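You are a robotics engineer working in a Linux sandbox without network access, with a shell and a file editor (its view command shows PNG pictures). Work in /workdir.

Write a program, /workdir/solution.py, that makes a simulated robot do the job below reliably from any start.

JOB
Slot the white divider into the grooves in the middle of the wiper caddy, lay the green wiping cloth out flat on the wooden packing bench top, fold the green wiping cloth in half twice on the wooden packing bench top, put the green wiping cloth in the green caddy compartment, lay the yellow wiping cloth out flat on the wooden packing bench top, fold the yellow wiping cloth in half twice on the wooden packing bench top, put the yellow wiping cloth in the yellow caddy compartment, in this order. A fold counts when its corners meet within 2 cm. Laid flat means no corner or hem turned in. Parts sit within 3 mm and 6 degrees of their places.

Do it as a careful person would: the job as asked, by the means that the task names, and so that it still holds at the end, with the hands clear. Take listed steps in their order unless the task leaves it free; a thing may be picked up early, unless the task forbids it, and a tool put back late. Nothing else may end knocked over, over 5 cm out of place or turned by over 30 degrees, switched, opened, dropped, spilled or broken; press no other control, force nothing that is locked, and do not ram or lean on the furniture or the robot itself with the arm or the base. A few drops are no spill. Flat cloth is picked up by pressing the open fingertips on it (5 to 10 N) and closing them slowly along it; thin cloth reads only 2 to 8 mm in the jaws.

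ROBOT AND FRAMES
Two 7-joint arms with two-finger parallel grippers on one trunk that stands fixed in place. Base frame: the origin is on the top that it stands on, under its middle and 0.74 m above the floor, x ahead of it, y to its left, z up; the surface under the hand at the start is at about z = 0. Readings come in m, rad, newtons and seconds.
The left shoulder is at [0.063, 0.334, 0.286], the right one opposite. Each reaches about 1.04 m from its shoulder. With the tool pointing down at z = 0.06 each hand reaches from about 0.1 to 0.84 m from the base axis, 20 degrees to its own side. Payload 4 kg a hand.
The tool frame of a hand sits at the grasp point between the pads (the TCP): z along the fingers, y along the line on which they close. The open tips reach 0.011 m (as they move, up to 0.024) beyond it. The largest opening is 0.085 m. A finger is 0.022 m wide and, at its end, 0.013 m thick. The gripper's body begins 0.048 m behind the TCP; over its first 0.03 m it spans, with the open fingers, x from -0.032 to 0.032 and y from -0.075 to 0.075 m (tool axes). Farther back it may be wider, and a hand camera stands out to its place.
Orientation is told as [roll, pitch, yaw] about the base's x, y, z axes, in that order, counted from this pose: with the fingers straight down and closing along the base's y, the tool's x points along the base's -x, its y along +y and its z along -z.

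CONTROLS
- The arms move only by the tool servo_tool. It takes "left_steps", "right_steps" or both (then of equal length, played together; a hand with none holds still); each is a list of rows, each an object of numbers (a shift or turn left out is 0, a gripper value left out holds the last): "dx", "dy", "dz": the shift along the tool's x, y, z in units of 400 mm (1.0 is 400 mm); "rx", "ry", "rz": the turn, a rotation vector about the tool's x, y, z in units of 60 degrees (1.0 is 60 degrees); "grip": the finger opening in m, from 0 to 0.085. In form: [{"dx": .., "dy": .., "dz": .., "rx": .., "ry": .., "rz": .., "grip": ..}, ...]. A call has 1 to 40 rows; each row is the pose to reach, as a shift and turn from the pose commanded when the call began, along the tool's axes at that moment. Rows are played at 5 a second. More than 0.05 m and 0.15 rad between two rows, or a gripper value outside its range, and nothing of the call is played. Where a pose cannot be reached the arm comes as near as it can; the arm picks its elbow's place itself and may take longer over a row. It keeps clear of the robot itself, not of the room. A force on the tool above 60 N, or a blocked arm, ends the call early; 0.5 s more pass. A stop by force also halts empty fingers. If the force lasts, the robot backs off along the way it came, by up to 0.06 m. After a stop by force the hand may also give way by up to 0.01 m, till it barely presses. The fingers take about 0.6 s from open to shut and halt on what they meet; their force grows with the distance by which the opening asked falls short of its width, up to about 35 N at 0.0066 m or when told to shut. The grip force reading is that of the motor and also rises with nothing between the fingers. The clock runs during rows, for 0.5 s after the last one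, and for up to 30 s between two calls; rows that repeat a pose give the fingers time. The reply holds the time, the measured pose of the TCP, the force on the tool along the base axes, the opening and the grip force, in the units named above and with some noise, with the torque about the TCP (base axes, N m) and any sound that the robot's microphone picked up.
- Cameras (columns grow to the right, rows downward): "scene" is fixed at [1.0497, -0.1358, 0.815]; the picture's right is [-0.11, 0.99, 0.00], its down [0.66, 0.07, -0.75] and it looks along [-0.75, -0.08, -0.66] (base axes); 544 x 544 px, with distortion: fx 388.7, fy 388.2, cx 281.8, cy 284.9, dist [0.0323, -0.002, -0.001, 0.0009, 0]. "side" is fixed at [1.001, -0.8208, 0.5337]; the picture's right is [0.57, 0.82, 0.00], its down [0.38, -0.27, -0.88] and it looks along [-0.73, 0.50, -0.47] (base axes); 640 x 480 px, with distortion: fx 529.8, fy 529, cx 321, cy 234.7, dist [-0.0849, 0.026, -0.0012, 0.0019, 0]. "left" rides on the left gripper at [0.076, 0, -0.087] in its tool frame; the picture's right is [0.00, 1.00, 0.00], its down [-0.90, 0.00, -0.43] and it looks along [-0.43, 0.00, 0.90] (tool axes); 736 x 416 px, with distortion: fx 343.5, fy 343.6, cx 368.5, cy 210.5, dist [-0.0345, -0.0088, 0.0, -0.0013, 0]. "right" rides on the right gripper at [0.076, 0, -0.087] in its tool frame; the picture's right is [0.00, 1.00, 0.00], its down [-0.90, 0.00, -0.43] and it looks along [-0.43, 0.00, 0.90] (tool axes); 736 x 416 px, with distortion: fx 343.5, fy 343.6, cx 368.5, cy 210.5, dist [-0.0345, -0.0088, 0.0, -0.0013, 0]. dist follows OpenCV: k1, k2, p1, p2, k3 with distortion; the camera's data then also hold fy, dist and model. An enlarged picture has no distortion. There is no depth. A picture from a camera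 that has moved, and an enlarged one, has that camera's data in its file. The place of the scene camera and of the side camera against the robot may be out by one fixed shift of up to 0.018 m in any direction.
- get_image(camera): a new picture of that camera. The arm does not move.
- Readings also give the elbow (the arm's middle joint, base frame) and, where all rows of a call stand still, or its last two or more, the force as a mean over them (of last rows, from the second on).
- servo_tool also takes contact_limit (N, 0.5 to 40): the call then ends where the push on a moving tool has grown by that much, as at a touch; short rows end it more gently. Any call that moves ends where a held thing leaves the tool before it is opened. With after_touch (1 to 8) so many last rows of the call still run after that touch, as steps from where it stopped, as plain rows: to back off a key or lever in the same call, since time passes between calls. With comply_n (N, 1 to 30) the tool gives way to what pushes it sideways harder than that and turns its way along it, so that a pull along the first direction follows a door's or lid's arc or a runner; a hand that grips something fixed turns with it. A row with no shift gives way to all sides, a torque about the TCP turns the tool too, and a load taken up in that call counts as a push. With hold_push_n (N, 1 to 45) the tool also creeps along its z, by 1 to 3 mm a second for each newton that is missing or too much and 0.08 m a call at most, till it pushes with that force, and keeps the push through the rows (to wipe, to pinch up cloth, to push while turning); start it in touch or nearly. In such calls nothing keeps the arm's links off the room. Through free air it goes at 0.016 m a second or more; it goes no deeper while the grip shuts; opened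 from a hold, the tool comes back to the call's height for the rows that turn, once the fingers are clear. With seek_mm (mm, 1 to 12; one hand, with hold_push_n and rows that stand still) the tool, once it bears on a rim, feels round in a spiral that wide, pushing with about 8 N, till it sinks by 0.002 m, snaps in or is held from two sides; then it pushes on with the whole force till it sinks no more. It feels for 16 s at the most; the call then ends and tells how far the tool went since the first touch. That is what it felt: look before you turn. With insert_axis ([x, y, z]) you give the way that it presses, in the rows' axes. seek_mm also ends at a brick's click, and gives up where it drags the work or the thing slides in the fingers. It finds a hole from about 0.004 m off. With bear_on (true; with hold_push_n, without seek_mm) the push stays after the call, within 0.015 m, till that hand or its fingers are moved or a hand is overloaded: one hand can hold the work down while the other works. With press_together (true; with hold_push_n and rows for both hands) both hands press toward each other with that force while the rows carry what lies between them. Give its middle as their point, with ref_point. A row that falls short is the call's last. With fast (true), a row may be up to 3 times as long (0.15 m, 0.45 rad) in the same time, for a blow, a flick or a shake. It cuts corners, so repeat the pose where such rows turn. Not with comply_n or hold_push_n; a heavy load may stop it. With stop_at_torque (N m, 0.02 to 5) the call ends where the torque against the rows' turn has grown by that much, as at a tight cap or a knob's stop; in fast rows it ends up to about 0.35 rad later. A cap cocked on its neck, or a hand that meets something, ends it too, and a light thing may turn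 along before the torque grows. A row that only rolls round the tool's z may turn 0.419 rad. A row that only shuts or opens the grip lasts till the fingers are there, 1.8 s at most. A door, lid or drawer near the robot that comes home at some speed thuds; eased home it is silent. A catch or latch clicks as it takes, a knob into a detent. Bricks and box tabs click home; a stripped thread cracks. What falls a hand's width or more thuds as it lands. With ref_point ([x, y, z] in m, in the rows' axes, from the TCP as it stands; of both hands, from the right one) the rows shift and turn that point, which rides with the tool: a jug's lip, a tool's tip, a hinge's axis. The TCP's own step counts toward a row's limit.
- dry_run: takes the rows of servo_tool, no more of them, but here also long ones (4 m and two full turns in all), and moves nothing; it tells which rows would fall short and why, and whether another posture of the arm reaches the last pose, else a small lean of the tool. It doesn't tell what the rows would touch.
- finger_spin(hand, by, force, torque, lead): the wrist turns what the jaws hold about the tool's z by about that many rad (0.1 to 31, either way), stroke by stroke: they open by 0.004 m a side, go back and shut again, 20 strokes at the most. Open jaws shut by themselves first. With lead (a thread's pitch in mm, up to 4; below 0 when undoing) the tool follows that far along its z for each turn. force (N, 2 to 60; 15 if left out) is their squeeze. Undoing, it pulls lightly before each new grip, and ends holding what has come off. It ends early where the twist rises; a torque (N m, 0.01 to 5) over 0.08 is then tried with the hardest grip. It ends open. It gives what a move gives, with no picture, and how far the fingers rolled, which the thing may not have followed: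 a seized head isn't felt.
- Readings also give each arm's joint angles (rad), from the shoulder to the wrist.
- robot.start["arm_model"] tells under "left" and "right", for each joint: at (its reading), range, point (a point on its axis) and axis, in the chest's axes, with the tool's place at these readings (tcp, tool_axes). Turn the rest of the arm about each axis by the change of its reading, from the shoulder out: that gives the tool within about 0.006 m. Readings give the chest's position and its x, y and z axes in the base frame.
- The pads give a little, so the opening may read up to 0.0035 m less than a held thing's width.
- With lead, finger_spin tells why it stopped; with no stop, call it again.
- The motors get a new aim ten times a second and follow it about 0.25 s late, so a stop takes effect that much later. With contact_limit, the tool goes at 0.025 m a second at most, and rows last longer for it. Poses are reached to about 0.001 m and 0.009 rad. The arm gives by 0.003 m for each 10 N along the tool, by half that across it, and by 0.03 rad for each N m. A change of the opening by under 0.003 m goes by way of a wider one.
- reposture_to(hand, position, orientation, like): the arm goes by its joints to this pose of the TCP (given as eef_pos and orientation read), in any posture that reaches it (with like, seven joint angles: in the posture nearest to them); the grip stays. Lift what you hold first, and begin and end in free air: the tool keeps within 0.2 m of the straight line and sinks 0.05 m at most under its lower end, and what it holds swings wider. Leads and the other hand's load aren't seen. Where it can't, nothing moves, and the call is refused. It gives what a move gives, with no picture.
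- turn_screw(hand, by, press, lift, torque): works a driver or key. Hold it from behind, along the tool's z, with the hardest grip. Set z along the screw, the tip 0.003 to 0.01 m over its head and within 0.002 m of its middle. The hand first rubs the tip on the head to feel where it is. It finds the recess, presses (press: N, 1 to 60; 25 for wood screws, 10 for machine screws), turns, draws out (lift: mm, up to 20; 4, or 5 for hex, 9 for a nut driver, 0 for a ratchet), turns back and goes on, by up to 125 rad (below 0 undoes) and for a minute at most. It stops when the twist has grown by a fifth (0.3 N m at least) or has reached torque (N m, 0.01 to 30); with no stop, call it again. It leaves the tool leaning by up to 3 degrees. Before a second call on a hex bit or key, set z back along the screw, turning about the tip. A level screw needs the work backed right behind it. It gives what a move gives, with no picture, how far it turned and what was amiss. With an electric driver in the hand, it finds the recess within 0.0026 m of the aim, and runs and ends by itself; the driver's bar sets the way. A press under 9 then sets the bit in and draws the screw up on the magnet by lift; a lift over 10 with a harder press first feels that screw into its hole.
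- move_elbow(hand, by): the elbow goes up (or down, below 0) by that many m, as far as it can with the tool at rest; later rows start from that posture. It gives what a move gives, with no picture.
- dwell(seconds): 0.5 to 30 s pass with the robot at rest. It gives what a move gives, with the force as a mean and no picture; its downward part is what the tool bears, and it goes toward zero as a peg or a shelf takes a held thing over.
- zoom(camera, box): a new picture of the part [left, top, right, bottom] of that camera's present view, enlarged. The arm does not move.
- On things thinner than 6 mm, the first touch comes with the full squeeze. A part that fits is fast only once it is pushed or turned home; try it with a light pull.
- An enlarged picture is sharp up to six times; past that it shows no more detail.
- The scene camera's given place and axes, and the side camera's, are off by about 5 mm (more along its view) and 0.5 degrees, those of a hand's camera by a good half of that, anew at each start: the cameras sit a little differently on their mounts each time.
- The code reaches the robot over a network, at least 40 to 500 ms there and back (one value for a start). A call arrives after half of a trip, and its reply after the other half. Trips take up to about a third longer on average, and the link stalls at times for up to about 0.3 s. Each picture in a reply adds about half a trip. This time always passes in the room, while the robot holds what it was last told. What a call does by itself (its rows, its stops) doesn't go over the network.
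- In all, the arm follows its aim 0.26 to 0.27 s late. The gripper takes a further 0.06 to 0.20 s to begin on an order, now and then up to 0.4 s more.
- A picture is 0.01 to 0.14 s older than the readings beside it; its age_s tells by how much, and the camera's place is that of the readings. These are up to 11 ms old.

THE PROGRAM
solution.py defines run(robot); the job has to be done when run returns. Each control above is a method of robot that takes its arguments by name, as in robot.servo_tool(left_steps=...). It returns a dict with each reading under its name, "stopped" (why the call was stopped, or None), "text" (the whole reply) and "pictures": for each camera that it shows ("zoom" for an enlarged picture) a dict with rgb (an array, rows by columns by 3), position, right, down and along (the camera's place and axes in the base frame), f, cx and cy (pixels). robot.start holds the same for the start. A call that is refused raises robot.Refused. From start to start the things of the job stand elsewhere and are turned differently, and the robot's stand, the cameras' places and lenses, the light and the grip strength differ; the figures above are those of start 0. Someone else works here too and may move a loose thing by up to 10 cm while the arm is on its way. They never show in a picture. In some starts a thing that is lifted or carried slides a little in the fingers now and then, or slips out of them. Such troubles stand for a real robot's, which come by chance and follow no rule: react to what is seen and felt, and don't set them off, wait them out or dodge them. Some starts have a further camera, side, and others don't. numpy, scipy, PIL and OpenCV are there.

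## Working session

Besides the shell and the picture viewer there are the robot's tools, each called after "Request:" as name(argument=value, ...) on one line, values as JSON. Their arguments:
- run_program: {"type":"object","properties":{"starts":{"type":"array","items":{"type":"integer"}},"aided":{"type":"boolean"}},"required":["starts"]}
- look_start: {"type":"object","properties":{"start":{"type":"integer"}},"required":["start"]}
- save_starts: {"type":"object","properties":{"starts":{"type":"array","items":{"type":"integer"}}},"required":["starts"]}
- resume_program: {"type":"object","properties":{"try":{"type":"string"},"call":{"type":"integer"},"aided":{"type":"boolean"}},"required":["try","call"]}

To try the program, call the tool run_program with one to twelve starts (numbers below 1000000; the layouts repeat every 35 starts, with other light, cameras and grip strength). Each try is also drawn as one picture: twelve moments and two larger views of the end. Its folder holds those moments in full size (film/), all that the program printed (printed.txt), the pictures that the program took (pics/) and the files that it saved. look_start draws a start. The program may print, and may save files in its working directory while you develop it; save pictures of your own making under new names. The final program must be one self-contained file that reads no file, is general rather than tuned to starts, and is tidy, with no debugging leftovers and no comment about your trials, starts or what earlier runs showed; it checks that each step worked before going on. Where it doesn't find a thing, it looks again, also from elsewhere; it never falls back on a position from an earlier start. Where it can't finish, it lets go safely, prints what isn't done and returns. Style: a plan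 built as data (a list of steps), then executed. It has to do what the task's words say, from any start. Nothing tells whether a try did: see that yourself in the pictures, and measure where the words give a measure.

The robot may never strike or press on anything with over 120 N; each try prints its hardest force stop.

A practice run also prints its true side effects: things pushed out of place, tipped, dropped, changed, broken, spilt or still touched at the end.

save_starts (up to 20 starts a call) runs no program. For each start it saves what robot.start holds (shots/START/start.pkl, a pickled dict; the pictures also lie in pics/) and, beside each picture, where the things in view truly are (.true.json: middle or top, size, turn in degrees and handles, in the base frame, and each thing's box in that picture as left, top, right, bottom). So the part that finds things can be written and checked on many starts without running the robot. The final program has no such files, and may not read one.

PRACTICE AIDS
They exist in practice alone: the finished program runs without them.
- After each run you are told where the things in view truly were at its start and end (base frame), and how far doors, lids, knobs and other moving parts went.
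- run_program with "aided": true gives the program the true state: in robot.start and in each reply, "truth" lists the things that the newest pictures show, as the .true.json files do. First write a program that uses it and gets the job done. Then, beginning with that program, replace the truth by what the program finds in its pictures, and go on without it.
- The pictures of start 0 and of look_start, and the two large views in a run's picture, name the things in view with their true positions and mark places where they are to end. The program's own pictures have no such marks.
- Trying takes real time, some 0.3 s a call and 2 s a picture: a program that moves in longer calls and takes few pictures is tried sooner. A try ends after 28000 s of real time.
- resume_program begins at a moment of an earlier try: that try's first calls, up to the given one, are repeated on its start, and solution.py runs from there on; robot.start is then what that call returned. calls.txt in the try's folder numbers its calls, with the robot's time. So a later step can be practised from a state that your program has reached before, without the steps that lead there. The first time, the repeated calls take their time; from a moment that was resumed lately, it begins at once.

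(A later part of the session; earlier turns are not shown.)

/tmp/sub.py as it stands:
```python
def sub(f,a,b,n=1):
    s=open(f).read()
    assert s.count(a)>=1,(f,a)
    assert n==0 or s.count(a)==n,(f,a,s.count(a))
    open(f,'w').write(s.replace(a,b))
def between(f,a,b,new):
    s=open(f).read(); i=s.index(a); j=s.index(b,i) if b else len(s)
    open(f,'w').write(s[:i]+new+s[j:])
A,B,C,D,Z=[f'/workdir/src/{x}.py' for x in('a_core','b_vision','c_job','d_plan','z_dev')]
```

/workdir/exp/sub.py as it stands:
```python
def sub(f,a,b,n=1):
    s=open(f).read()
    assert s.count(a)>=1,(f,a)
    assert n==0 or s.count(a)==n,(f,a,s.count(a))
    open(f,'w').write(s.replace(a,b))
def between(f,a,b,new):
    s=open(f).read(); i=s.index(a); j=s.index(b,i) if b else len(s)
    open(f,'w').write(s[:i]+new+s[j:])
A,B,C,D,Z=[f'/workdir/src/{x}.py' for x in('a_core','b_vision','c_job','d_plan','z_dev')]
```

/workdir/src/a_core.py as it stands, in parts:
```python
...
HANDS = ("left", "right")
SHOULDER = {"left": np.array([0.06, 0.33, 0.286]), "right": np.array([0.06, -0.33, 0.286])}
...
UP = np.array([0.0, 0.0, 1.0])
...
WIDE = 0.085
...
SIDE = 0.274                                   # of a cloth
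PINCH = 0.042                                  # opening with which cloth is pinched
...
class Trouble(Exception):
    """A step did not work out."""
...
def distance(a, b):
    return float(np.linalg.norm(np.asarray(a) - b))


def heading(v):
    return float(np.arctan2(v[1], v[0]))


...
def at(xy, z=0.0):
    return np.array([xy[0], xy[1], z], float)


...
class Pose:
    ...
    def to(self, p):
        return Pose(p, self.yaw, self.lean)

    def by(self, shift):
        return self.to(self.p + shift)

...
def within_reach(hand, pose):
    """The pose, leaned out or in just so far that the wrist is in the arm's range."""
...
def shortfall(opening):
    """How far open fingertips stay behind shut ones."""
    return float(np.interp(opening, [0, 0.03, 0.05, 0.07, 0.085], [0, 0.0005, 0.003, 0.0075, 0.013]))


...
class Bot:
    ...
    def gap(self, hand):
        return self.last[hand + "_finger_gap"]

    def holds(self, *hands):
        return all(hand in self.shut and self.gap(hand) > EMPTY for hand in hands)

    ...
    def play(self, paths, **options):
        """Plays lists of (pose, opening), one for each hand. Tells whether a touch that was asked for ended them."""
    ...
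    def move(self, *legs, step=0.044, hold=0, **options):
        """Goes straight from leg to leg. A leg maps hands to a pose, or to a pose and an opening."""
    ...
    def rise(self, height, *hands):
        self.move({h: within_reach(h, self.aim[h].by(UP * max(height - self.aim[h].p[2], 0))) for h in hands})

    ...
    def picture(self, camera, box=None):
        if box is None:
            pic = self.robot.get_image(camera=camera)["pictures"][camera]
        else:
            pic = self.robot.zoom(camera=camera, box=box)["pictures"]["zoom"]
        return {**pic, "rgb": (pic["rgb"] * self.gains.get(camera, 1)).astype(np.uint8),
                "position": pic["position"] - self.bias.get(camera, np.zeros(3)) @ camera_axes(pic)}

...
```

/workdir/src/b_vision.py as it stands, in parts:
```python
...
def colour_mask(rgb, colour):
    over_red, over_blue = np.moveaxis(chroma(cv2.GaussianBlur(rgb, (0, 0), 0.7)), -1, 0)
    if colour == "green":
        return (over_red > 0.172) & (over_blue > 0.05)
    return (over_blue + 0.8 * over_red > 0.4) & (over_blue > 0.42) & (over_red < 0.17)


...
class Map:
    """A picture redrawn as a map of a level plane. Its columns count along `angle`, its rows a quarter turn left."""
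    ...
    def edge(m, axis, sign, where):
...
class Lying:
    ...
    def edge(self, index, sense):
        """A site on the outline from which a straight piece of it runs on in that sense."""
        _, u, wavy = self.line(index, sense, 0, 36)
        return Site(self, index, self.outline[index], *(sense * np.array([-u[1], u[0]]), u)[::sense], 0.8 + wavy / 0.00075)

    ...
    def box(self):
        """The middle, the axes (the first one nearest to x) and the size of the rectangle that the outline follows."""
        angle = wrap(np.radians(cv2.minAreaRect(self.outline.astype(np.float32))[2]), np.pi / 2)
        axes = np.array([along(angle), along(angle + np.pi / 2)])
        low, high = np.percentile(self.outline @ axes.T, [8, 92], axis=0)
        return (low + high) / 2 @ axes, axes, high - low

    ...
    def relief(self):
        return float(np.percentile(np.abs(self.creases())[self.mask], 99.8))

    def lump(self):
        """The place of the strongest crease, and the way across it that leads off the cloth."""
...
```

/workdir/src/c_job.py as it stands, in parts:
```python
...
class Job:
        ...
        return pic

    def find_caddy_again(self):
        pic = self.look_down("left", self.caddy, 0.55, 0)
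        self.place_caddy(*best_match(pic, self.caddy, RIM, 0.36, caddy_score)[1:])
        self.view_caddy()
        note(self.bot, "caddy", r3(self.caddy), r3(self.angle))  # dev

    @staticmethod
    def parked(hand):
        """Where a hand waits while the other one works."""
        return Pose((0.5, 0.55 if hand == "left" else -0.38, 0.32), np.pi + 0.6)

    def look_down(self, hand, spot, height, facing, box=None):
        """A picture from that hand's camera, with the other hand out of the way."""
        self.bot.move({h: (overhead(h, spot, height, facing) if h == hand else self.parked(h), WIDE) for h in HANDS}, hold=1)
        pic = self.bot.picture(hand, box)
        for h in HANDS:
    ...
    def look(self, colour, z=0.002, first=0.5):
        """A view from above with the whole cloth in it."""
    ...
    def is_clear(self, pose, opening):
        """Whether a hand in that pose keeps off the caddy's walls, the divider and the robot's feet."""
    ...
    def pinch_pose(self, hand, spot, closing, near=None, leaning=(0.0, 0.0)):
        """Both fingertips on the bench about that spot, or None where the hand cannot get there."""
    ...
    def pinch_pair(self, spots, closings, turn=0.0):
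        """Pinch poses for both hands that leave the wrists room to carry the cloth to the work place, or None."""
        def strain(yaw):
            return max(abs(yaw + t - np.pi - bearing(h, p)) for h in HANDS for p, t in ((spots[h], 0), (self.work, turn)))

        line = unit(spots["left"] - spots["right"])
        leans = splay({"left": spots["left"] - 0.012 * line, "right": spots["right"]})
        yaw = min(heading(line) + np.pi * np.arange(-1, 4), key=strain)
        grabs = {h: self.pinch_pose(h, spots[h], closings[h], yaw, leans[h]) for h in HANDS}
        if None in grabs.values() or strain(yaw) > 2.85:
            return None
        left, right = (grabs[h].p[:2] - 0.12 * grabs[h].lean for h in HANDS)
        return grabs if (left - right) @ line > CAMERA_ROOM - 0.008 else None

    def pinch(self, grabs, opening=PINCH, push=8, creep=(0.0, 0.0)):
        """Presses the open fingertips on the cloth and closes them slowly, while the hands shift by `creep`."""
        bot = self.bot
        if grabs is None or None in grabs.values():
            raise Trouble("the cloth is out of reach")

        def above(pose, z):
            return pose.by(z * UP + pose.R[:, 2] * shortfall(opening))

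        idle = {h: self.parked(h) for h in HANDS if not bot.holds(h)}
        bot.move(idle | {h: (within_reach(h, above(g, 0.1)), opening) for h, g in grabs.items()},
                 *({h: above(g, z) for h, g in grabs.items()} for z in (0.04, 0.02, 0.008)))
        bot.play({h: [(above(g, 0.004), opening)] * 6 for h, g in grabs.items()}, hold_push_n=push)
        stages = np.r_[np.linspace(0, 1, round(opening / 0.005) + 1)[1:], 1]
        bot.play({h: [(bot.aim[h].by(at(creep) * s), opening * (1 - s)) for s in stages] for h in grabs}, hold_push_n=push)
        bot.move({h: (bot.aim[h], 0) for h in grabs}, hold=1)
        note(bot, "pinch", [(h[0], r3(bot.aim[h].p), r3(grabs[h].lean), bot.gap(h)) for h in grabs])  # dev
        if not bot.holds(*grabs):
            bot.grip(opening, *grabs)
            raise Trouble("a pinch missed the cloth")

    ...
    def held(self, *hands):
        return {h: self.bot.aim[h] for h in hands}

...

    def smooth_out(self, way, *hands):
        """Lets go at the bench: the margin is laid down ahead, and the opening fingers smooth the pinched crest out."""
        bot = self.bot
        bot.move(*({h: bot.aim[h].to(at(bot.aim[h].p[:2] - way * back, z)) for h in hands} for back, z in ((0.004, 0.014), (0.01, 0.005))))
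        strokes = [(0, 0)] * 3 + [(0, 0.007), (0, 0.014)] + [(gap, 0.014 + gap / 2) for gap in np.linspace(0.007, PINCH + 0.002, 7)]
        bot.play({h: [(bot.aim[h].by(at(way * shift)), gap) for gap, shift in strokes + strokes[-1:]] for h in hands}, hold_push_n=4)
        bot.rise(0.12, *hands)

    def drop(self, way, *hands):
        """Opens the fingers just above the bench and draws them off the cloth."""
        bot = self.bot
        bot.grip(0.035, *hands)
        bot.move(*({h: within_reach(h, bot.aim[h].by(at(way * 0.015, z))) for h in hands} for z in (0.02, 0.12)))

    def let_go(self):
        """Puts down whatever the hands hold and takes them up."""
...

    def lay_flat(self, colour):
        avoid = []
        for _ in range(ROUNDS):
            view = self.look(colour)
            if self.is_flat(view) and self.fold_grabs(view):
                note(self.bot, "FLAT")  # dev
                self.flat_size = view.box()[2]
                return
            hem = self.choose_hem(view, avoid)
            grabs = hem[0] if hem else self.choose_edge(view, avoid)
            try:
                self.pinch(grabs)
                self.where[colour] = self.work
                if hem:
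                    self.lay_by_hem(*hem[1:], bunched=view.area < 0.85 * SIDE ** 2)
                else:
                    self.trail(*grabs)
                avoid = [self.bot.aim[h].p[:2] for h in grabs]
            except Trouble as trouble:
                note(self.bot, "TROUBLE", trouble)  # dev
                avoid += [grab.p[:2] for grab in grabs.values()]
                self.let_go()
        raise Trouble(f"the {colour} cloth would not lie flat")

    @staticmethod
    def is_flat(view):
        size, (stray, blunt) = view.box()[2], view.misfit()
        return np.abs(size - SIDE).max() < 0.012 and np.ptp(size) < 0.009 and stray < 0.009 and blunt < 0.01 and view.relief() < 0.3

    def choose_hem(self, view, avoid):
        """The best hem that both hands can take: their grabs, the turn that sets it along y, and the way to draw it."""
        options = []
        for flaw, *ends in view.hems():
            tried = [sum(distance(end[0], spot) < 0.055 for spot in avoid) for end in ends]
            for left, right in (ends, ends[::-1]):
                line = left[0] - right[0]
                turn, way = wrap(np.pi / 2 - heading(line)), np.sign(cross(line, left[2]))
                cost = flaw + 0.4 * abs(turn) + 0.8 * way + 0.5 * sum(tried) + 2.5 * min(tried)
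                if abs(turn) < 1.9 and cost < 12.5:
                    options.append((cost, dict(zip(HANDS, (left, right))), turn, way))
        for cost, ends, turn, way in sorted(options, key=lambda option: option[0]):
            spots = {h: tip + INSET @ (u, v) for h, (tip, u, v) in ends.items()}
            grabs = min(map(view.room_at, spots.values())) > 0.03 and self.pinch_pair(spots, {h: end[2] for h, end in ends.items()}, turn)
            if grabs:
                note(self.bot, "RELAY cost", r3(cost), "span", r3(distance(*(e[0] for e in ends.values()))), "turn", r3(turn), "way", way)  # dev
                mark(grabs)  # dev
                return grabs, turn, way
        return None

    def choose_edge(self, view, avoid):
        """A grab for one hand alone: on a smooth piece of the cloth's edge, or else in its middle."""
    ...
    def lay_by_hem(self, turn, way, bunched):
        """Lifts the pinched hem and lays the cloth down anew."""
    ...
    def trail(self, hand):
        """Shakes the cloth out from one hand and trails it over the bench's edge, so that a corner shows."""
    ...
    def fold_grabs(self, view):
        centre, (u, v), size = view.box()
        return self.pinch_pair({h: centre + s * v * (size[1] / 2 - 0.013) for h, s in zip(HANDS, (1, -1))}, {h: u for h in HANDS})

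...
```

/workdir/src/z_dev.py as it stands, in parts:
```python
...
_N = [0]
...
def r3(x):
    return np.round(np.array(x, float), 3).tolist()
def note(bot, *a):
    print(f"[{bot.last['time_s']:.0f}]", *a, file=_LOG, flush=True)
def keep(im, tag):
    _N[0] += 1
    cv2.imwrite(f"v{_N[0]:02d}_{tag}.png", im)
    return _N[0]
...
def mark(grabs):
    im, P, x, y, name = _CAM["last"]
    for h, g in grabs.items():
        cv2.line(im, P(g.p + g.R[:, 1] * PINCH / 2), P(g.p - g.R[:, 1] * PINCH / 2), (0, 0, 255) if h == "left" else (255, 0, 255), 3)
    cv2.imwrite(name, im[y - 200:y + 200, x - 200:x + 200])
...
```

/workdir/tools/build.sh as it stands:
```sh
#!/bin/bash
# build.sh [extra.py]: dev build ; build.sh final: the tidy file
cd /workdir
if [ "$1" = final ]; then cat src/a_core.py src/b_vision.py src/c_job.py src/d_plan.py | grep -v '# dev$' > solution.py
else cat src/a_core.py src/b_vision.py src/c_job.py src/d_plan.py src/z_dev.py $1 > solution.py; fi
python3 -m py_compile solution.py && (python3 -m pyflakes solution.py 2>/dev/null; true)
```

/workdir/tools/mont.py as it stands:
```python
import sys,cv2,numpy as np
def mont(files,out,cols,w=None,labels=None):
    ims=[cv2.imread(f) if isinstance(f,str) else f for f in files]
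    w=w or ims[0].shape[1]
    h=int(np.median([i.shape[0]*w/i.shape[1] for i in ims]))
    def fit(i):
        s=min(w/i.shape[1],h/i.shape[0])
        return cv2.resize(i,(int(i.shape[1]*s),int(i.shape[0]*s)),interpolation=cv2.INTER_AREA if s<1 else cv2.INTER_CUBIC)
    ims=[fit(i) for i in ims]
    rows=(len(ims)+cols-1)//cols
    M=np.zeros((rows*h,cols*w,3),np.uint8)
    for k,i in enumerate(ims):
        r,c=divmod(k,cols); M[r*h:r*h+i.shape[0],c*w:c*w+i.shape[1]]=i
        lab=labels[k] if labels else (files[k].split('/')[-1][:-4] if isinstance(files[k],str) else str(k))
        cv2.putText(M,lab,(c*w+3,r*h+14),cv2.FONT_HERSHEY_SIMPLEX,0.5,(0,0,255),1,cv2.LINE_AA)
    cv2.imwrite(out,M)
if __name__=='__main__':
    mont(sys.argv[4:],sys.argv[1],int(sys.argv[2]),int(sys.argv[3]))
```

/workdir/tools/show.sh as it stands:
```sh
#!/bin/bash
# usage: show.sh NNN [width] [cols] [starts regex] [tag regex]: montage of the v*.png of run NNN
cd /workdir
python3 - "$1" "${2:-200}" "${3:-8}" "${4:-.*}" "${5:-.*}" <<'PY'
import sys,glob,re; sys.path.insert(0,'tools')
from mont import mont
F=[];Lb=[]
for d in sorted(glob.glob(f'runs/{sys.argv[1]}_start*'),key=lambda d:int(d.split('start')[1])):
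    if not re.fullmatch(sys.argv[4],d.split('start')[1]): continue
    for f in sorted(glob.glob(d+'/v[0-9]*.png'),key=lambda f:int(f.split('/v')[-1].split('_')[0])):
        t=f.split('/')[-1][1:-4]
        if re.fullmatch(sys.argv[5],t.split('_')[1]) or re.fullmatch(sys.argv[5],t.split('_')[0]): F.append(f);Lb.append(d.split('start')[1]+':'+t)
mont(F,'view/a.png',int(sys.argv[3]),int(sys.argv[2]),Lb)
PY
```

View /workdir/view/a.png

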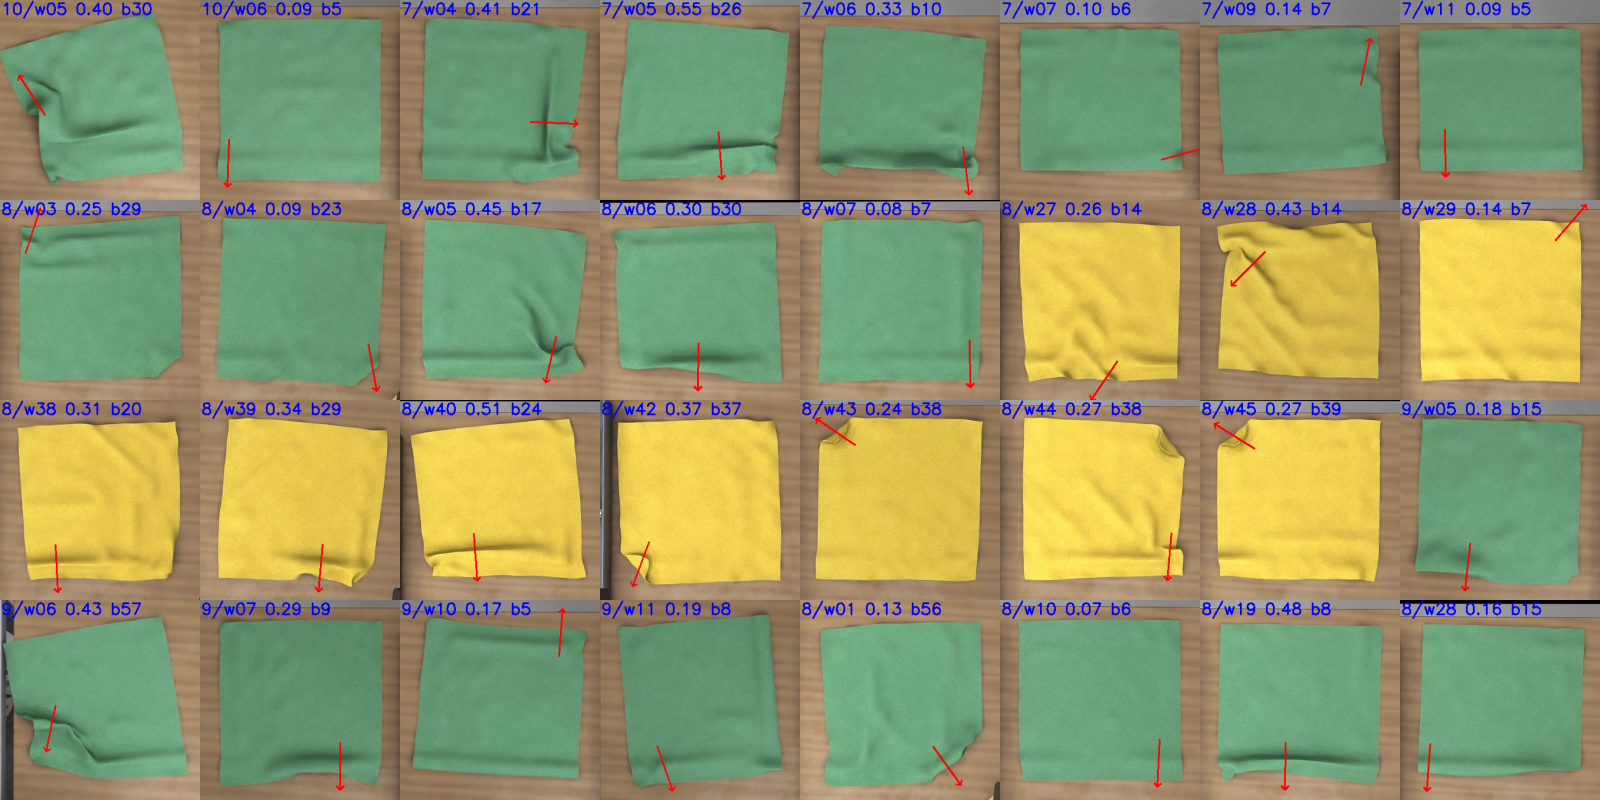

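```bash
cd /workdir; python3 - <<'E'
exec(open('/tmp/sub.py').read())
between(C,'    def smooth_out(self','    def drop(self','''    def spread(self, poses, way, strokes):
        """Presses the fingertips on the bench and plays strokes of (opening, shift along `way`)."""
        def pressed(pose, gap, shift):
            return pose.to(at(pose.p[:2] + way * shift, 0.011 * np.sin(np.linalg.norm(pose.lean)) - 0.001 - shortfall(gap))), gap

        self.bot.play({h: [pressed(pose, *s) for s in (strokes[0], *strokes, strokes[-1])] for h, pose in poses.items()})
        note(self.bot, "spread", [(r3(self.bot.aim[h].p[2]), self.bot.last[h + "_ft_force"][2]) for h in poses])  # dev
        self.bot.rise(0.12, *poses)

    def smooth_out(self, way, *hands):
        """Lets go at the bench: the margin is laid down ahead, and the opening fingers smooth the pinched crest out."""
        bot = self.bot
        bot.move(*({h: bot.aim[h].to(at(bot.aim[h].p[:2] - way * back, z)) for h in hands} for back, z in ((0.004, 0.014), (0.01, 0.005))))
        self.spread(self.held(*hands), way, [(0, 0), (0, 0.007), (0, 0.014)] + [(gap, 0.014 + gap / 2) for gap in np.linspace(0.007, 0.056, 8)])

    def iron(self, view):
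        """Holds the cloth with one finger and strokes its strongest crease out with the other. Tells whether there was room."""
        place, way = view.lump()
        start = place - 0.028 * way
        for width in (0.08, 0.068, 0.056):
            for hand in sorted(HANDS, key=lambda h: abs(distance(start, SHOULDER[h][:2]) - 0.45)):
                pose = self.pinch_pose(hand, start, way)
                if pose is not None and self.is_clear(pose.by(at(way * width / 2)), width):
                    note(self.bot, "IRON", hand, r3(way), width)  # dev
                    mark({hand: pose})  # dev
                    self.approach({hand: pose}, 0.004)
                    self.spread({hand: pose}, way, [(gap, gap / 2) for gap in np.linspace(0.004, width, 10)])
                    return True
        return False

''')
between(C,'    def pinch(self','        stages = ','''    def approach(self, grabs, opening):
        """Brings the fingertips to just above those poses."""
        def above(pose, z):
            return pose.by(z * UP + pose.R[:, 2] * shortfall(opening))

        idle = {h: self.parked(h) for h in HANDS if not self.bot.holds(h)}
        self.bot.move(idle | {h: (within_reach(h, above(g, 0.1)), opening) for h, g in grabs.items()},
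                      *({h: above(g, z) for h, g in grabs.items()} for z in (0.04, 0.02, 0.008)))

    def pinch(self, grabs, opening=PINCH, push=8, creep=(0.0, 0.0)):
        """Presses the open fingertips on the cloth and closes them slowly, while the hands shift by `creep`."""
        bot = self.bot
        if grabs is None or None in grabs.values():
            raise Trouble("the cloth is out of reach")
        self.approach(grabs, opening)
        bot.play({h: [(bot.aim[h].by(-0.004 * UP), opening)] * 6 for h in grabs}, hold_push_n=push)
''')
sub(C,'''        if None in grabs.values() or strain(yaw) > 2.85:
''','''        crowded = any(distance(spots[a], SHOULDER[b][:2]) < 0.21 for a, b in (HANDS, HANDS[::-1]))
        if None in grabs.values() or strain(yaw) > 2.85 or crowded:
''')
between(C,'    def lay_flat(self','    @staticmethod\n    def is_flat','''    def lay_flat(self, colour):
        """Unfolds the cloth round by round: by one edge while it is a heap, then by a hem, and at last by strokes."""
        avoid, spin, strokes = [], 0.0, 0
        for _ in range(ROUNDS):
            view = self.look(colour)
            if self.is_flat(view) and self.fold_grabs(view):
                note(self.bot, "FLAT")  # dev
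                self.flat_size = view.box()[2]
                return
            try:
                strokes += 1
                if strokes < 3 and view.area > 0.87 * SIDE ** 2 and view.relief() > 0.22 and self.iron(view):
                    continue
                hem = self.choose_hem(view, avoid, spin)
                grabs, strokes = hem[0] if hem else self.choose_edge(view, avoid), 0
                avoid += [grab.p[:2] for grab in grabs.values()]
                self.pinch(grabs)
                self.where[colour] = self.work
                if hem:
                    self.lay_by_hem(*hem[1:], bunched=view.area < 0.85 * SIDE ** 2)
                else:
                    self.trail(*grabs)
                avoid, spin = [self.bot.aim[h].p[:2] for h in grabs], hem[1] if hem else 0.0
            except Trouble as trouble:
                note(self.bot, "TROUBLE", trouble)  # dev
                self.let_go()
        raise Trouble(f"the {colour} cloth would not lie flat")

''')
sub(C,'''    def choose_hem(self, view, avoid):
        """The best hem that both hands can take: their grabs, the turn that sets it along y, and the way to draw it."""
''','''    def choose_hem(self, view, avoid, spin):
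        """The best hem that both hands can take: their grabs, the turn that sets it along y, and the way to draw it.
        A cloth that is nearly flat goes round by quarter turns, so that each hem in its turn trails over the bench's edge."""
''')
sub(C,'''                cost = flaw + 0.4 * abs(turn) + 0.8 * way + 0.5 * sum(tried) + 2.5 * min(tried)
''','''                cost = flaw + 0.8 * way + 0.5 * sum(tried) + 2.5 * min(tried)
                if view.area < 0.8 * SIDE ** 2:
                    cost += 0.4 * abs(turn)
                else:
                    cost += 2.0 * (way > 0) + 1.2 * (abs(turn) < 0.8) + 0.7 * (turn * spin < -1)
''')
E
cat > /tmp/x4.py <<'E'
ROUNDS = 14
def extent(job, centre, u, v, tag):
    pic = job.bot.picture("left")
    m = Map(pic, centre, 0.003, (0.17, 0.1), 0.001, heading(v))
    mask = colour_mask(m.rgb, "green") & m.seen
    cover = mask[40:161].sum(0) / np.maximum(m.seen[40:161].sum(0), 1)
    on = np.nonzero(cover > 0.25)[0] - 170
    keep(np.vstack([cv2.resize(pic["rgb"], (400, 226)), cv2.resize(m.rgb, (400, 174))])[..., ::-1], tag)
    import pickle; pickle.dump(({**pic, "rgb": cv2.imencode(".jpg", pic["rgb"], [1, 96])[1]}, centre, u, v), open(f"p{_N[0]:02d}.pkl", "wb"))
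    return int(on.min()), int(on.max())
def trials(job, colour):
    bot = job.bot
    V = [(0.066, 2, 0), (0.066, 6, 0), (0.066, 14, 0), (0.085, 6, 0), (0.05, 6, 0), (0.085, 2, 0)]
    k = int(bot.last["time_s"] * 10) % len(V)
    for opening, push, du in V[k:] + V[:k]:
        centre, (u, v), size = job.view.box()
        try: job.pinch({"left": job.pinch_pose("left", centre + du * u, v, np.pi)}, opening, push)
        except Trouble as t: note(bot, t)
        note(bot, "TRIAL", opening, push, du, "gap", bot.gap("left"), "ends", extent(job, centre, u, v, f"o{opening * 1000:.0f}p{push}"), "of", r3(size[1]))
        job.spread(job.held("left"), v, [(gap, 0) for gap in np.linspace(0, min(opening + 0.004, WIDE), 11)])
        job.look(colour, 0.0034, 0.36)
PLAN = [PLAN[0], PLAN[2][:4] + (0,), PLAN[3][:4] + (1,), ("trials", trials, ("green",), 0, 0), PLAN[4][:3] + (0, 0), PLAN[5][:3] + (0, 0)]
E
tools/build.sh /tmp/x4.py
```

```text
(no output)
```

Request:
run_program(starts=[7,9,10,14], aided=true)

```text
start 7: the program ran to its end; ended at 623 s after 191 calls; force stops 1, the hardest at 96 N; side effects: none; picture: runs/045_start7/film.png
truly, at the start (base frame, m): white divider middle [0.409, 0.136, 0.018], turned -32.0 degrees; green wiping cloth middle [0.369, -0.745, 0.014]; wooden packing bench top top [0.17, -0.225, 0.0], turned -90.0 degrees; green caddy compartment top [0.44, -0.085, 0.004], turned 90.0 degrees; yellow wiping cloth middle [0.117, -0.687, 0.021]; yellow caddy compartment top [0.25, -0.085, 0.004], turned 90.0 degrees; wiper caddy middle [0.345, -0.085, 0.02], turned 90.0 degrees
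truly, at the end (base frame, m): white divider middle [0.359, 0.04, 0.018], turned -173.0 degrees; green wiping cloth middle [0.359, 0.168, 0.003]; wooden packing bench top top [0.17, -0.225, 0.0], turned -90.0 degrees; green caddy compartment top [0.44, -0.085, 0.004], turned 90.0 degrees; yellow wiping cloth middle [0.117, -0.687, 0.021]; yellow caddy compartment top [0.25, -0.085, 0.004], turned 90.0 degrees; short black tube middle [0.261, 0.53, 0.063], turned 90.0 degrees; filler tool head middle [0.139, 0.65, 0.249], slid to 0.0 (shut 0.0, open 0.04); short silver tube middle [0.203, 0.53, 0.063], turned 90.0 degrees
truly, parts that move: filler tool head slides from 0 (shut) to 40 (open) mm: 0 at the start, 0 to 0 on the way, 0 at the end; filler carriage slides from 0 (shut) to 407 (open) mm: 0 at the start, 0 to 0 on the way, 0 at the end
Could not lay the green cloth out flat: the green cloth would not lie flat.
Not done: lay the green cloth out flat
Not done: fold the green cloth in half
Not done: trials
Not done: fold the green cloth in half again
Not done: put the green cloth in its compartment

start 9: the program ran to its end; ended at 559 s after 189 calls; force stops 1, the hardest at 60 N; side effects: none; picture: runs/045_start9/film.png
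truly, at the start (base frame, m): white divider middle [0.322, 0.161, 0.018], turned 14.0 degrees; green wiping cloth middle [0.395, -0.728, 0.021]; wooden packing bench top top [0.17, -0.225, 0.0], turned -90.0 degrees; green caddy compartment top [0.44, -0.085, 0.004], turned 90.0 degrees; yellow wiping cloth middle [0.138, -0.714, 0.02]; yellow caddy compartment top [0.25, -0.085, 0.004], turned 90.0 degrees; wiper caddy middle [0.345, -0.085, 0.02], turned 90.0 degrees
truly, at the end (base frame, m): white divider middle [0.533, 0.166, 0.008], turned 177.0 degrees; green wiping cloth middle [0.375, 0.156, 0.004]; wooden packing bench top top [0.17, -0.225, 0.0], turned -90.0 degrees; green caddy compartment top [0.425, -0.187, 0.004], turned 90.0 degrees; yellow wiping cloth middle [0.138, -0.714, 0.02]; yellow caddy compartment top [0.235, -0.187, 0.004], turned 90.0 degrees; short black tube middle [0.261, 0.53, 0.063], turned 90.0 degrees; filler tool head middle [0.139, 0.65, 0.249], slid to 0.0 (shut 0.0, open 0.04); short silver tube middle [0.203, 0.53, 0.063], turned 90.0 degrees; wiper caddy middle [0.33, -0.187, 0.02], turned 90.0 degrees
truly, parts that move: filler tool head slides from 0 (shut) to 40 (open) mm: 0 at the start, 0 to 0 on the way, 0 at the end
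Could not lay the green cloth out flat: the green cloth would not lie flat.
Not done: lay the green cloth out flat
Not done: fold the green cloth in half
Not done: trials
Not done: fold the green cloth in half again
Not done: put the green cloth in its compartment

start 10: the program ran to its end; ended at 600 s after 208 calls; force stops 2, the hardest at 60 N; side effects: wc green is still touched; picture: runs/045_start10/film.png
truly, at the start (base frame, m): white divider middle [0.465, 0.15, 0.018], turned -115.0 degrees; green wiping cloth middle [0.418, -0.704, 0.019]; wooden packing bench top top [0.17, -0.225, 0.0], turned -90.0 degrees; green caddy compartment top [0.44, -0.085, 0.004], turned 90.0 degrees; yellow wiping cloth middle [0.157, -0.677, 0.021]; yellow caddy compartment top [0.25, -0.085, 0.004], turned 90.0 degrees; wiper caddy middle [0.345, -0.085, 0.02], turned 90.0 degrees
truly, at the end (base frame, m): white divider middle [0.334, 0.116, 0.008], turned -42.0 degrees; green wiping cloth middle [0.435, 0.47, 0.113]; wooden packing bench top top [0.17, -0.225, 0.0], turned -90.0 degrees; green caddy compartment top [0.44, -0.085, 0.004], turned 90.0 degrees; yellow wiping cloth middle [0.157, -0.677, 0.021]; yellow caddy compartment top [0.25, -0.085, 0.004], turned 90.0 degrees; short black tube middle [0.261, 0.53, 0.063], turned 90.0 degrees; short silver tube middle [0.203, 0.53, 0.063], turned 90.0 degrees; filler tool head middle [0.139, 0.65, 0.249], slid to 0.0 (shut 0.0, open 0.04); short black tube middle [0.145, 0.53, 0.063], turned 90.0 degrees; filler carriage middle [0.085, 0.65, 0.182], slid to 0.0 (shut 0.0, open 0.407); short black tube middle [0.087, 0.53, 0.063], turned 90.0 degrees
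truly, parts that move: filler tool head slides from 0 (shut) to 40 (open) mm: 0 at the start, 0 to 0 on the way, 0 at the end; filler carriage slides from 0 (shut) to 407 (open) mm: 0 at the start, 0 to 0 on the way, 0 at the end
Could not lay the green cloth out flat: the green cloth would not lie flat.
Not done: lay the green cloth out flat
Not done: fold the green cloth in half
Not done: trials
Not done: fold the green cloth in half again
Not done: put the green cloth in its compartment

start 14: the program ran to its end; ended at 391 s after 139 calls; force stops 0; side effects: none; picture: runs/045_start14/film.png
truly, at the start (base frame, m): white divider middle [0.321, 0.529, 0.018], turned -72.0 degrees; green wiping cloth middle [0.409, -0.253, 0.019]; wooden packing bench top top [0.17, 0.175, 0.0], turned -90.0 degrees; green caddy compartment top [0.44, 0.315, 0.004], turned 90.0 degrees; yellow wiping cloth middle [0.167, -0.218, 0.018]; yellow caddy compartment top [0.25, 0.315, 0.004], turned 90.0 degrees; wiper caddy middle [0.345, 0.315, 0.02], turned 90.0 degrees
truly, at the end (base frame, m): white divider middle [0.321, 0.529, 0.018], turned -72.0 degrees; green wiping cloth middle [0.46, 0.038, 0.002]; wooden packing bench top top [0.17, 0.175, 0.0], turned -90.0 degrees; green caddy compartment top [0.44, 0.315, 0.004], turned 90.0 degrees; yellow wiping cloth middle [0.167, -0.218, 0.018]; yellow caddy compartment top [0.25, 0.315, 0.004], turned 90.0 degrees; wiper caddy middle [0.345, 0.315, 0.02], turned 90.0 degrees
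truly, parts that move: blue sample box left front ear turns from 90 (shut) to 0 (open) degrees: -0 at the start, -0 to -0 on the way, -0 at the end
Could not trials: stopped in row 3 (left hand): the held thing left the tool; the commanded pose is now the measured one.
Not done: trials
Not done: fold the green cloth in half again
Not done: put the green cloth in its compartment
```

```bash
cd /workdir; cat tools/brief.py; python3 tools/brief.py 045 | cut -c1-220; tools/show.sh 045 200 8
```

```text
import sys,re,glob
n=sys.argv[1]
for d in sorted(glob.glob(f'/workdir/runs/{n}_start*'),key=lambda d:int(d.split('start')[1])):
    if len(sys.argv)>2 and d.split('start')[1] not in sys.argv[2:]: continue
    print('\n==',d.split('start')[1],end='')
    for l in open(d+'/log.txt'):
        l=l.strip().replace(', ',',')
        m=re.match(r'\[(\d+)\] (.*)',l)
        if not m: print('\n',l[:150],end=''); continue
        t,b=m.groups()
        if re.match('STEP|settle|caddy|divider',b): continue
        if b.startswith('look'):
            k=re.match(r'look (\d+) (\w+) area (\S+) at (\S+) flaws (\S+) hems (\S+) box (\S+) misfit (\S+) relief (\S+)',b).groups()
            mm=lambda s:','.join(str(round(float(x)*1000)) for x in s.strip('[]').split(','))
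            print(f'\n{t} #{k[0]}{k[1]} a{float(k[2]):.2f}'+(f' {mm(k[6])} m{mm(k[7])} r{k[8]}' if float(k[2])>0.9 or int(mm(k[7]).split(',')[0])<20 else ''),end='')
        elif b.startswith('pinch'): print(' g'+'/'.join(f'{float(g)*1000:.1f}' for g in re.findall(r'\],([-\d.e]+)\)',b)),end='')
        elif b.startswith('RELAY'): k=b.split(); print(f' R c{float(k[2]):.1f} s{float(k[4]):.2f} t{float(k[6]):.1f} w{k[8][:-2]}',end='')
        elif b.startswith('in '): print(' in',b.split(']')[0].split(',')[-1],end='')
        elif b.strip().startswith('!'): print('\n  ',t,re.sub('; the commanded.*','',b.strip())[:170],end='')
        else: print(' '+b[:70],end='')
print()

== 7
38 #1g a0.42 PICK flaw 1.719 right g2.5
86 #2g a0.34 PICK flaw 1.31 right g2.5
123 #3g a0.30 PICK flaw 1.894 right g7.6
167 #4g a0.23 PICK flaw 2.674 right g2.9
205 #5g a0.37 R c10.5 s0.16 t1.1 w-1 g2.7/1.9 spread [(0.001,3.2),(0.0,7.7)]
253 #6g a0.43 R c11.1 s0.14 t-1.6 w-1
   264 !left p=[0.359,0.167,0.046] miss=0.098 0.31 f=[-9.1,-31.7,128.4] gap=0.0143 q=[0.7,0.59,-0.32,2.25,1.08,0.73,-2.05] stopped in row 5 (right hand): the force on the tool p
   264 !right p=[0.429,0.13,0.012] miss=0.035 0.04 f=[-18.6,-5.0,-65.5] gap=0.023 q=[0.96,1.04,0.34,1.1,-0.46,1.2,-0.61] stopped in row 5 (right hand): the force on the tool pas TROUBLE stopped in row 5 (right hand): the
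   267 !left p=[0.336,0.103,0.042] miss=0.068 0.17 f=[0.5,0.5,-0.3] gap=0.0501 q=[0.73,0.56,-0.35,2.22,1.02,0.61,-2.01] None
   268 !right p=[0.426,0.103,0.002] miss=0.029 0.05 f=[-0.3,0.2,-0.1] gap=0.0499 q=[0.96,1.04,0.34,1.14,-0.42,1.2,-0.61] None
272 #7g a0.40 R c9.3 s0.22 t1.8 w-1 g5.3/2.2
   313 !left p=[0.264,0.28,-0.001] miss=0.016 0.01 f=[-0.1,1.1,10.6] gap=0.0367 q=[-0.38,0.75,-0.87,2.52,1.32,0.56,-3.02] None
   313 !right p=[0.26,0.1,0.0] miss=0.013 0.00 f=[1.9,0.1,4.5] gap=0.0352 q=[1.08,0.77,-0.09,1.75,0.12,0.62,0.38] None spread [(-0.001,10.6),(0.0,4.5)]
322 #8g a0.74 R c5.1 s0.14 t1.5 w-1 g5.6/1.9
   363 !left p=[0.267,0.237,0.003] miss=0.018 0.00 f=[0.3,1.2,6.2] gap=0.0359 q=[-0.66,0.88,-1.01,2.53,1.41,0.44,-3.07] None
   363 !right p=[0.26,0.15,0.004] miss=0.016 0.01 f=[2.5,0.2,6.8] gap=0.0356 q=[1.0,0.74,-0.14,1.92,-0.1,0.22,0.58] None spread [(0.003,6.2),(0.004,6.8)]
373 #9g a0.55 R c6.2 s0.18 t-1.4 w-1 g1.4/2.4
   418 !left p=[0.262,0.256,-0.001] miss=0.012 0.00 f=[0.5,0.3,5.6] gap=0.0439 q=[-0.55,1.29,-1.5,2.53,1.41,1.25,-0.04] None spread [(-0.001,5.6),(0.001,5.0)]
430 #10g a0.47 R c6.7 s0.26 t0.9 w-1 g2.9/5.5
   449 !left p=[0.431,0.328,0.041] miss=0.263 0.88 f=[1.6,-0.5,1.7] gap=0.0023 q=[-0.2,0.56,-0.28,2.09,0.3,0.52,-0.47] stopped in row 4 (right hand): the held thing left the too
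   449 !right p=[0.272,0.199,0.04] miss=0.308 0.88 f=[0.7,1.9,2.8] gap=0.0 q=[1.18,0.86,-0.02,1.36,0.02,0.93,0.05] stopped in row 4 (right hand): the held thing left the tool TROUBLE stopped in row 4 (right hand): the he
464 #11g a0.44 R c9.1 s0.14 t1.1 w1 g2.2/6.5 spread [(-0.001,10.1),(-0.0,4.0)]
507 #12g a0.53 R c3.2 s0.24 t-1.6 w-1 g2.5/4.9
   548 !left p=[0.268,0.302,0.002] miss=0.017 0.01 f=[-0.5,0.7,7.3] gap=0.0357 q=[-0.69,1.27,-1.51,2.53,1.39,1.28,-0.22] None
   548 !right p=[0.262,0.085,0.001] miss=0.015 0.01 f=[2.5,0.5,7.9] gap=0.0356 q=[1.34,0.76,0.34,1.82,-0.38,0.62,-2.38] None spread [(0.002,7.3),(0.001,7.9)]
561 #13g a0.86 R c4.0 s0.21 t1.6 w-1 g2.3/2.4
   597 !left p=[0.267,0.282,0.002] miss=0.020 0.00 f=[-0.3,-0.5,8.1] gap=0.0278 q=[-0.18,0.61,-0.55,2.53,1.17,0.33,-3.05] None
   597 !right p=[0.265,0.099,0.001] miss=0.017 0.01 f=[1.8,0.7,5.7] gap=0.0278 q=[1.06,0.77,-0.09,1.75,0.12,0.62,0.38] None spread [(0.002,8.1),(0.001,5.7)]
606 #14g a0.89 267,258 m17,8 r0.35 IRON right [-0.971,-0.239] 0.068 spread [(-0.006,4.4)] FAILED the green cloth would not lie flat
== 9
31 #1g a0.25 PICK flaw 2.095 right g2.3
70 #2g a0.33 R c7.1 s0.24 t-1.5 w-1 g3.3/0.1 TROUBLE a pinch missed the cloth
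104 #3g a0.24 PICK flaw 2.174 right g7.0
146 #4g a0.22 PICK flaw 1.434 right g8.8
182 #5g a0.38 R c7.3 s0.23 t1.0 w-1 g6.6/5.8
   219 !left p=[0.271,0.292,0.002] miss=0.023 0.01 f=[1.5,0.9,12.3] gap=0.0284 q=[-0.3,0.65,-0.65,2.53,1.26,0.39,-3.06] None
   219 !right p=[0.263,0.09,0.002] miss=0.019 0.02 f=[1.4,-1.5,10.2] gap=0.0284 q=[1.03,0.75,-0.14,1.79,0.18,0.6,0.38] None spread [(0.002,12.3),(0.002,10.2)]
227 #6g a0.41 R c9.9 s0.18 t0.1 w-1 g2.0/1.9
   259 !left p=[0.268,0.258,0.003] miss=0.020 0.01 f=[0.7,0.7,9.3] gap=0.0289 q=[-0.01,0.58,-0.45,2.53,1.15,0.26,-3.06] None
   259 !right p=[0.262,0.122,0.003] miss=0.017 0.01 f=[0.1,-0.3,4.6] gap=0.0281 q=[1.02,0.73,-0.12,1.88,0.02,0.37,0.4] None spread [(0.003,9.3),(0.003,4.6)]
267 #7g a0.45 PICK flaw 1.233 right g3.4
305 #8g a0.48 R c4.8 s0.19 t1.1 w-1 g3.2/2.1
   341 !left p=[0.272,0.269,0.002] miss=0.020 0.01 f=[-0.1,1.4,7.5] gap=0.0281 q=[-0.03,0.58,-0.41,2.53,1.11,0.24,-3.06] None
   341 !right p=[0.26,0.113,0.001] miss=0.016 0.01 f=[1.4,0.5,3.6] gap=0.0279 q=[1.11,0.77,-0.04,1.74,0.04,0.61,0.38] None spread [(0.002,7.5),(0.001,3.6)]
349 #9g a0.86 R c6.5 s0.26 t0.1 w-1 g2.4/4.5 spread [(-0.003,7.9),(-0.003,7.4)]
394 #10g a0.97 272,270 m14,19 r0.19 R c2.0 s0.27 t1.5 w-1 g6.4/5.2 spread [(-0.004,14.2),(-0.003,7.3)]
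436 #11g a0.95 275,265 m22,25 r0.25 IRON left [0.899,0.438] 0.08
   444 !left p=[0.52,0.259,0.008] miss=0.041 0.01 f=[-2.5,-0.1,1.3] gap=0.0266 q=[-0.26,0.86,-0.66,1.76,0.72,0.78,0.36] stopped in row 5 (left hand): the force on the tool passe TROUBLE stopped in row 5 (left hand): the 
453 #12g a0.83 R c3.9 s0.24 t-1.6 w-1 g2.5/4.5
   491 !left p=[0.26,0.296,0.001] miss=0.018 0.00 f=[0.4,0.6,6.5] gap=0.0363 q=[-0.65,1.28,-1.5,2.53,1.37,1.29,-0.16] None
   491 !right p=[0.263,0.087,0.0] miss=0.014 0.01 f=[2.8,-0.1,8.3] gap=0.0349 q=[1.36,0.76,0.37,1.82,-0.44,0.63,-2.19] None spread [(0.001,6.5),(0.0,8.3)]
501 #13g a0.94 264,270 m9,13 r0.24 IRON right [-0.999,-0.047] 0.08 spread [(-0.01,4.9)]
515 #14g a0.97 273,270 m12,14 r0.15 R c4.3 s0.22 t1.4 w-1 g2.4/1.7
   544 !left p=[0.268,0.284,0.002] miss=0.022 0.01 f=[0.2,2.1,11.3] gap=0.0288 q=[-0.25,0.64,-0.64,2.53,1.24,0.38,-3.04] None
   544 !right p=[0.264,0.1,0.001] miss=0.017 0.01 f=[1.5,0.6,3.9] gap=0.0286 q=[1.12,0.76,-0.01,1.76,0.01,0.61,0.45] None spread [(0.002,11.3),(0.001,3.9)] FAILED the green cloth would not lie flat
== 10
32 #1g a0.25 PICK flaw 2.924 right g7.3
80 #2g a0.23 PICK flaw 2.903 right g6.6
121 #3g a0.33 R c10.7 s0.15 t1.3 w-1 g7.4/8.9
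   160 !left p=[0.259,0.239,0.004] miss=0.016 0.01 f=[3.7,1.7,14.0] gap=0.0438 q=[-0.61,0.89,-1.06,2.53,1.37,0.53,-3.06] None
   160 !right p=[0.264,0.145,0.004] miss=0.014 0.02 f=[1.5,-0.3,11.4] gap=0.0432 q=[0.9,0.76,-0.27,1.88,0.16,0.28,0.35] None spread [(0.004,14.0),(0.004,11.4)]
169 #4g a0.36 R c9.3 s0.13 t0.6 w1 g0.1/2.0 TROUBLE a pinch missed the cloth
207 #5g a0.39 PICK flaw 2.289 right g3.5
246 #6g a0.38 R c6.8 s0.27 t-1.3 w-1 g6.9/1.9
   279 !right p=[0.335,0.079,0.017] miss=0.013 0.01 f=[-5.2,-2.6,26.8] gap=0.0019 q=[1.1,0.76,0.2,1.7,-0.22,0.69,-2.34] None
   280 !left p=[0.336,0.309,0.004] miss=0.043 0.00 f=[-0.3,-0.3,2.6] gap=0.004 q=[0.03,0.55,-0.06,2.4,0.14,0.2,1.36] stopped in row 2 (right hand): the force on the tool passed 
   280 !right p=[0.339,0.082,0.018] miss=0.051 0.01 f=[-0.6,-0.5,1.0] gap=0.0019 q=[1.1,0.76,0.2,1.7,-0.23,0.68,-2.34] stopped in row 2 (right hand): the force on the tool passe TROUBLE stopped in row 2 (right hand): the
   285 !left p=[0.432,0.448,0.25] miss=0.141 0.92 f=[-0.5,-0.3,-0.6] gap=0.0 q=[-0.23,0.23,0.1,1.7,-0.03,1.21,0.66] stopped in row 11 (left hand): the held thing left the tool
302 #7g a0.22 PICK flaw 3.082 right g5.7
344 #8g a0.30 PICK flaw 2.824 right g5.9
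384 #9g a0.30 PICK flaw 2.761 right g6.3
   400 !right p=[0.357,0.138,0.073] miss=0.290 1.12 f=[1.1,1.3,6.0] gap=0.0003 q=[0.68,0.86,-0.6,1.4,0.52,1.03,0.74] stopped in row 4 (right hand): the held thing left the tool TROUBLE stopped in row 4 (right hand): the 
415 #10g a0.30 PICK flaw 3.889 right g4.9
455 #11g a0.27 R c8.9 s0.14 t1.3 w-1 g6.2/7.3
   473 !left p=[0.398,0.198,0.049] miss=0.256 1.27 f=[-0.4,1.1,0.0] gap=0.0001 q=[0.19,0.61,-0.11,1.92,-0.08,0.79,-0.56] stopped in row 4 (left hand): the held thing left the to
   473 !right p=[0.293,0.171,0.047] miss=0.274 1.26 f=[-0.7,0.2,2.4] gap=0.006 q=[1.16,0.76,-0.12,1.6,0.4,0.71,-1.34] stopped in row 4 (left hand): the held thing left the tool TROUBLE stopped in row 4 (left hand): the h
486 #12g a0.28 214,110 m19,23 r1.05 PICK flaw 3.71 right g2.4
518 #13g a0.28 190,120 m16,20 r0.56 R c10.5 s0.14 t1.4 w1 g2.3/4.8 spread [(0.001,5.4),(0.0,8.4)]
560 #14g a0.46 R c8.4 s0.23 t1.6 w-1 g2.3/2.5
   588 !right p=[0.278,0.1,0.018] miss=0.014 0.01 f=[-4.8,-3.9,26.2] gap=0.0025 q=[0.96,0.75,-0.2,1.73,0.21,0.67,0.92] None
   589 !left p=[0.299,0.284,0.002] miss=0.042 0.00 f=[0.1,-0.1,1.4] gap=0.0023 q=[0.2,0.54,0.03,2.47,-0.08,0.17,-1.56] stopped in row 2 (right hand): the force on the tool passe
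   589 !right p=[0.282,0.108,0.018] miss=0.053 0.03 f=[-0.2,-0.7,2.2] gap=0.0025 q=[0.96,0.75,-0.2,1.73,0.22,0.65,0.92] stopped in row 2 (right hand): the force on the tool pass TROUBLE stopped in row 2 (right hand): the
   592 !left p=[0.38,0.384,0.214] miss=0.231 0.46 f=[-2.5,-5.4,-4.9] gap=0.0023 q=[-0.21,0.17,-0.02,1.91,-0.02,1.12,-0.85] stopped in row 6 (right hand): the arm was blocked
   594 !right p=[0.302,0.162,0.181] miss=0.065 0.27 f=[1.5,3.4,-0.1] gap=0.0019 q=[0.85,0.47,-0.33,1.67,0.16,0.72,0.96] None FAILED the green cloth would not lie flat
   596 !left p=[0.441,0.469,0.269] miss=0.112 0.24 f=[-0.9,-1.1,-0.4] gap=0.0023 q=[-0.34,0.27,0.02,1.58,-0.01,1.32,-0.47] stopped in row 5 (right hand): the held thing left the
== 14
   27 !right p=[0.344,0.246,0.279] miss=0.021 0.04 f=[0.3,-0.1,-0.4] gap=0.0852 q=[0.79,0.74,-0.64,0.93,0.36,1.35,0.24] None
45 #1g a0.32 PICK flaw 1.774 right g2.4
80 #2g a0.49 R c6.1 s0.26 t-1.7 w-1 g1.5/3.1 spread [(-0.003,7.5),(-0.003,5.9)]
121 #3g a0.52 R c5.9 s0.18 t1.0 w1 g3.4/3.2 spread [(-0.003,6.4),(-0.002,4.3)]
159 #4g a0.89 IRON right [0.468,-0.884] 0.08 spread [(-0.01,3.5)]
169 #5g a0.91 267,266 m34,48 r0.18 R c2.7 s0.26 t1.4 w-1 g6.7/0.0 TROUBLE a pinch missed the cloth
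201 #6g a0.90 IRON right [-0.622,0.783] 0.08 spread [(-0.01,5.1)]
212 #7g a0.93 271,266 m30,43 r0.18 R c2.8 s0.27 t-0.1 w-1 g2.5/4.5 spread [(-0.003,7.2),(-0.003,5.2)]
251 #8g a0.97 272,269 m6,9 r0.10 FLAT g2.2/2.3
276 #9g a0.49 138,270 m7,7 r0.06 FOLD extra [0.002,0.001] g4.6 TRIAL 0.05 6 0 gap 0.0046 ends (-126,124) of 0.27 spread [(-0.002,10.9)]
301 #12g a0.48 138,264 m7,9 r0.11 g5.4 TRIAL 0.085 2 0 gap 0.0054 ends (-106,106) of 0.264 spread [(-0.011,9.3)]
326 #14g a0.49 137,268 m5,5 r0.08 g5.2 TRIAL 0.066 2 0 gap 0.0052 ends (-111,111) of 0.268 spread [(-0.006,6.2)]
354 #16g a0.47 139,262 m9,8 r0.23 g5.5 TRIAL 0.066 6 0 gap 0.0055 ends (-111,107) of 0.262 spread [(-0.006,10.7)]
   385 !left p=[0.456,0.039,0.03] miss=0.090 0.00 f=[-0.4,-0.8,1.5] gap=0.0704 q=[0.59,0.73,-0.06,1.69,0.06,0.71,-0.63] stopped in row 3 (left hand): the held thing left the too FAILED stopped in row 3 (left hand): the h
```

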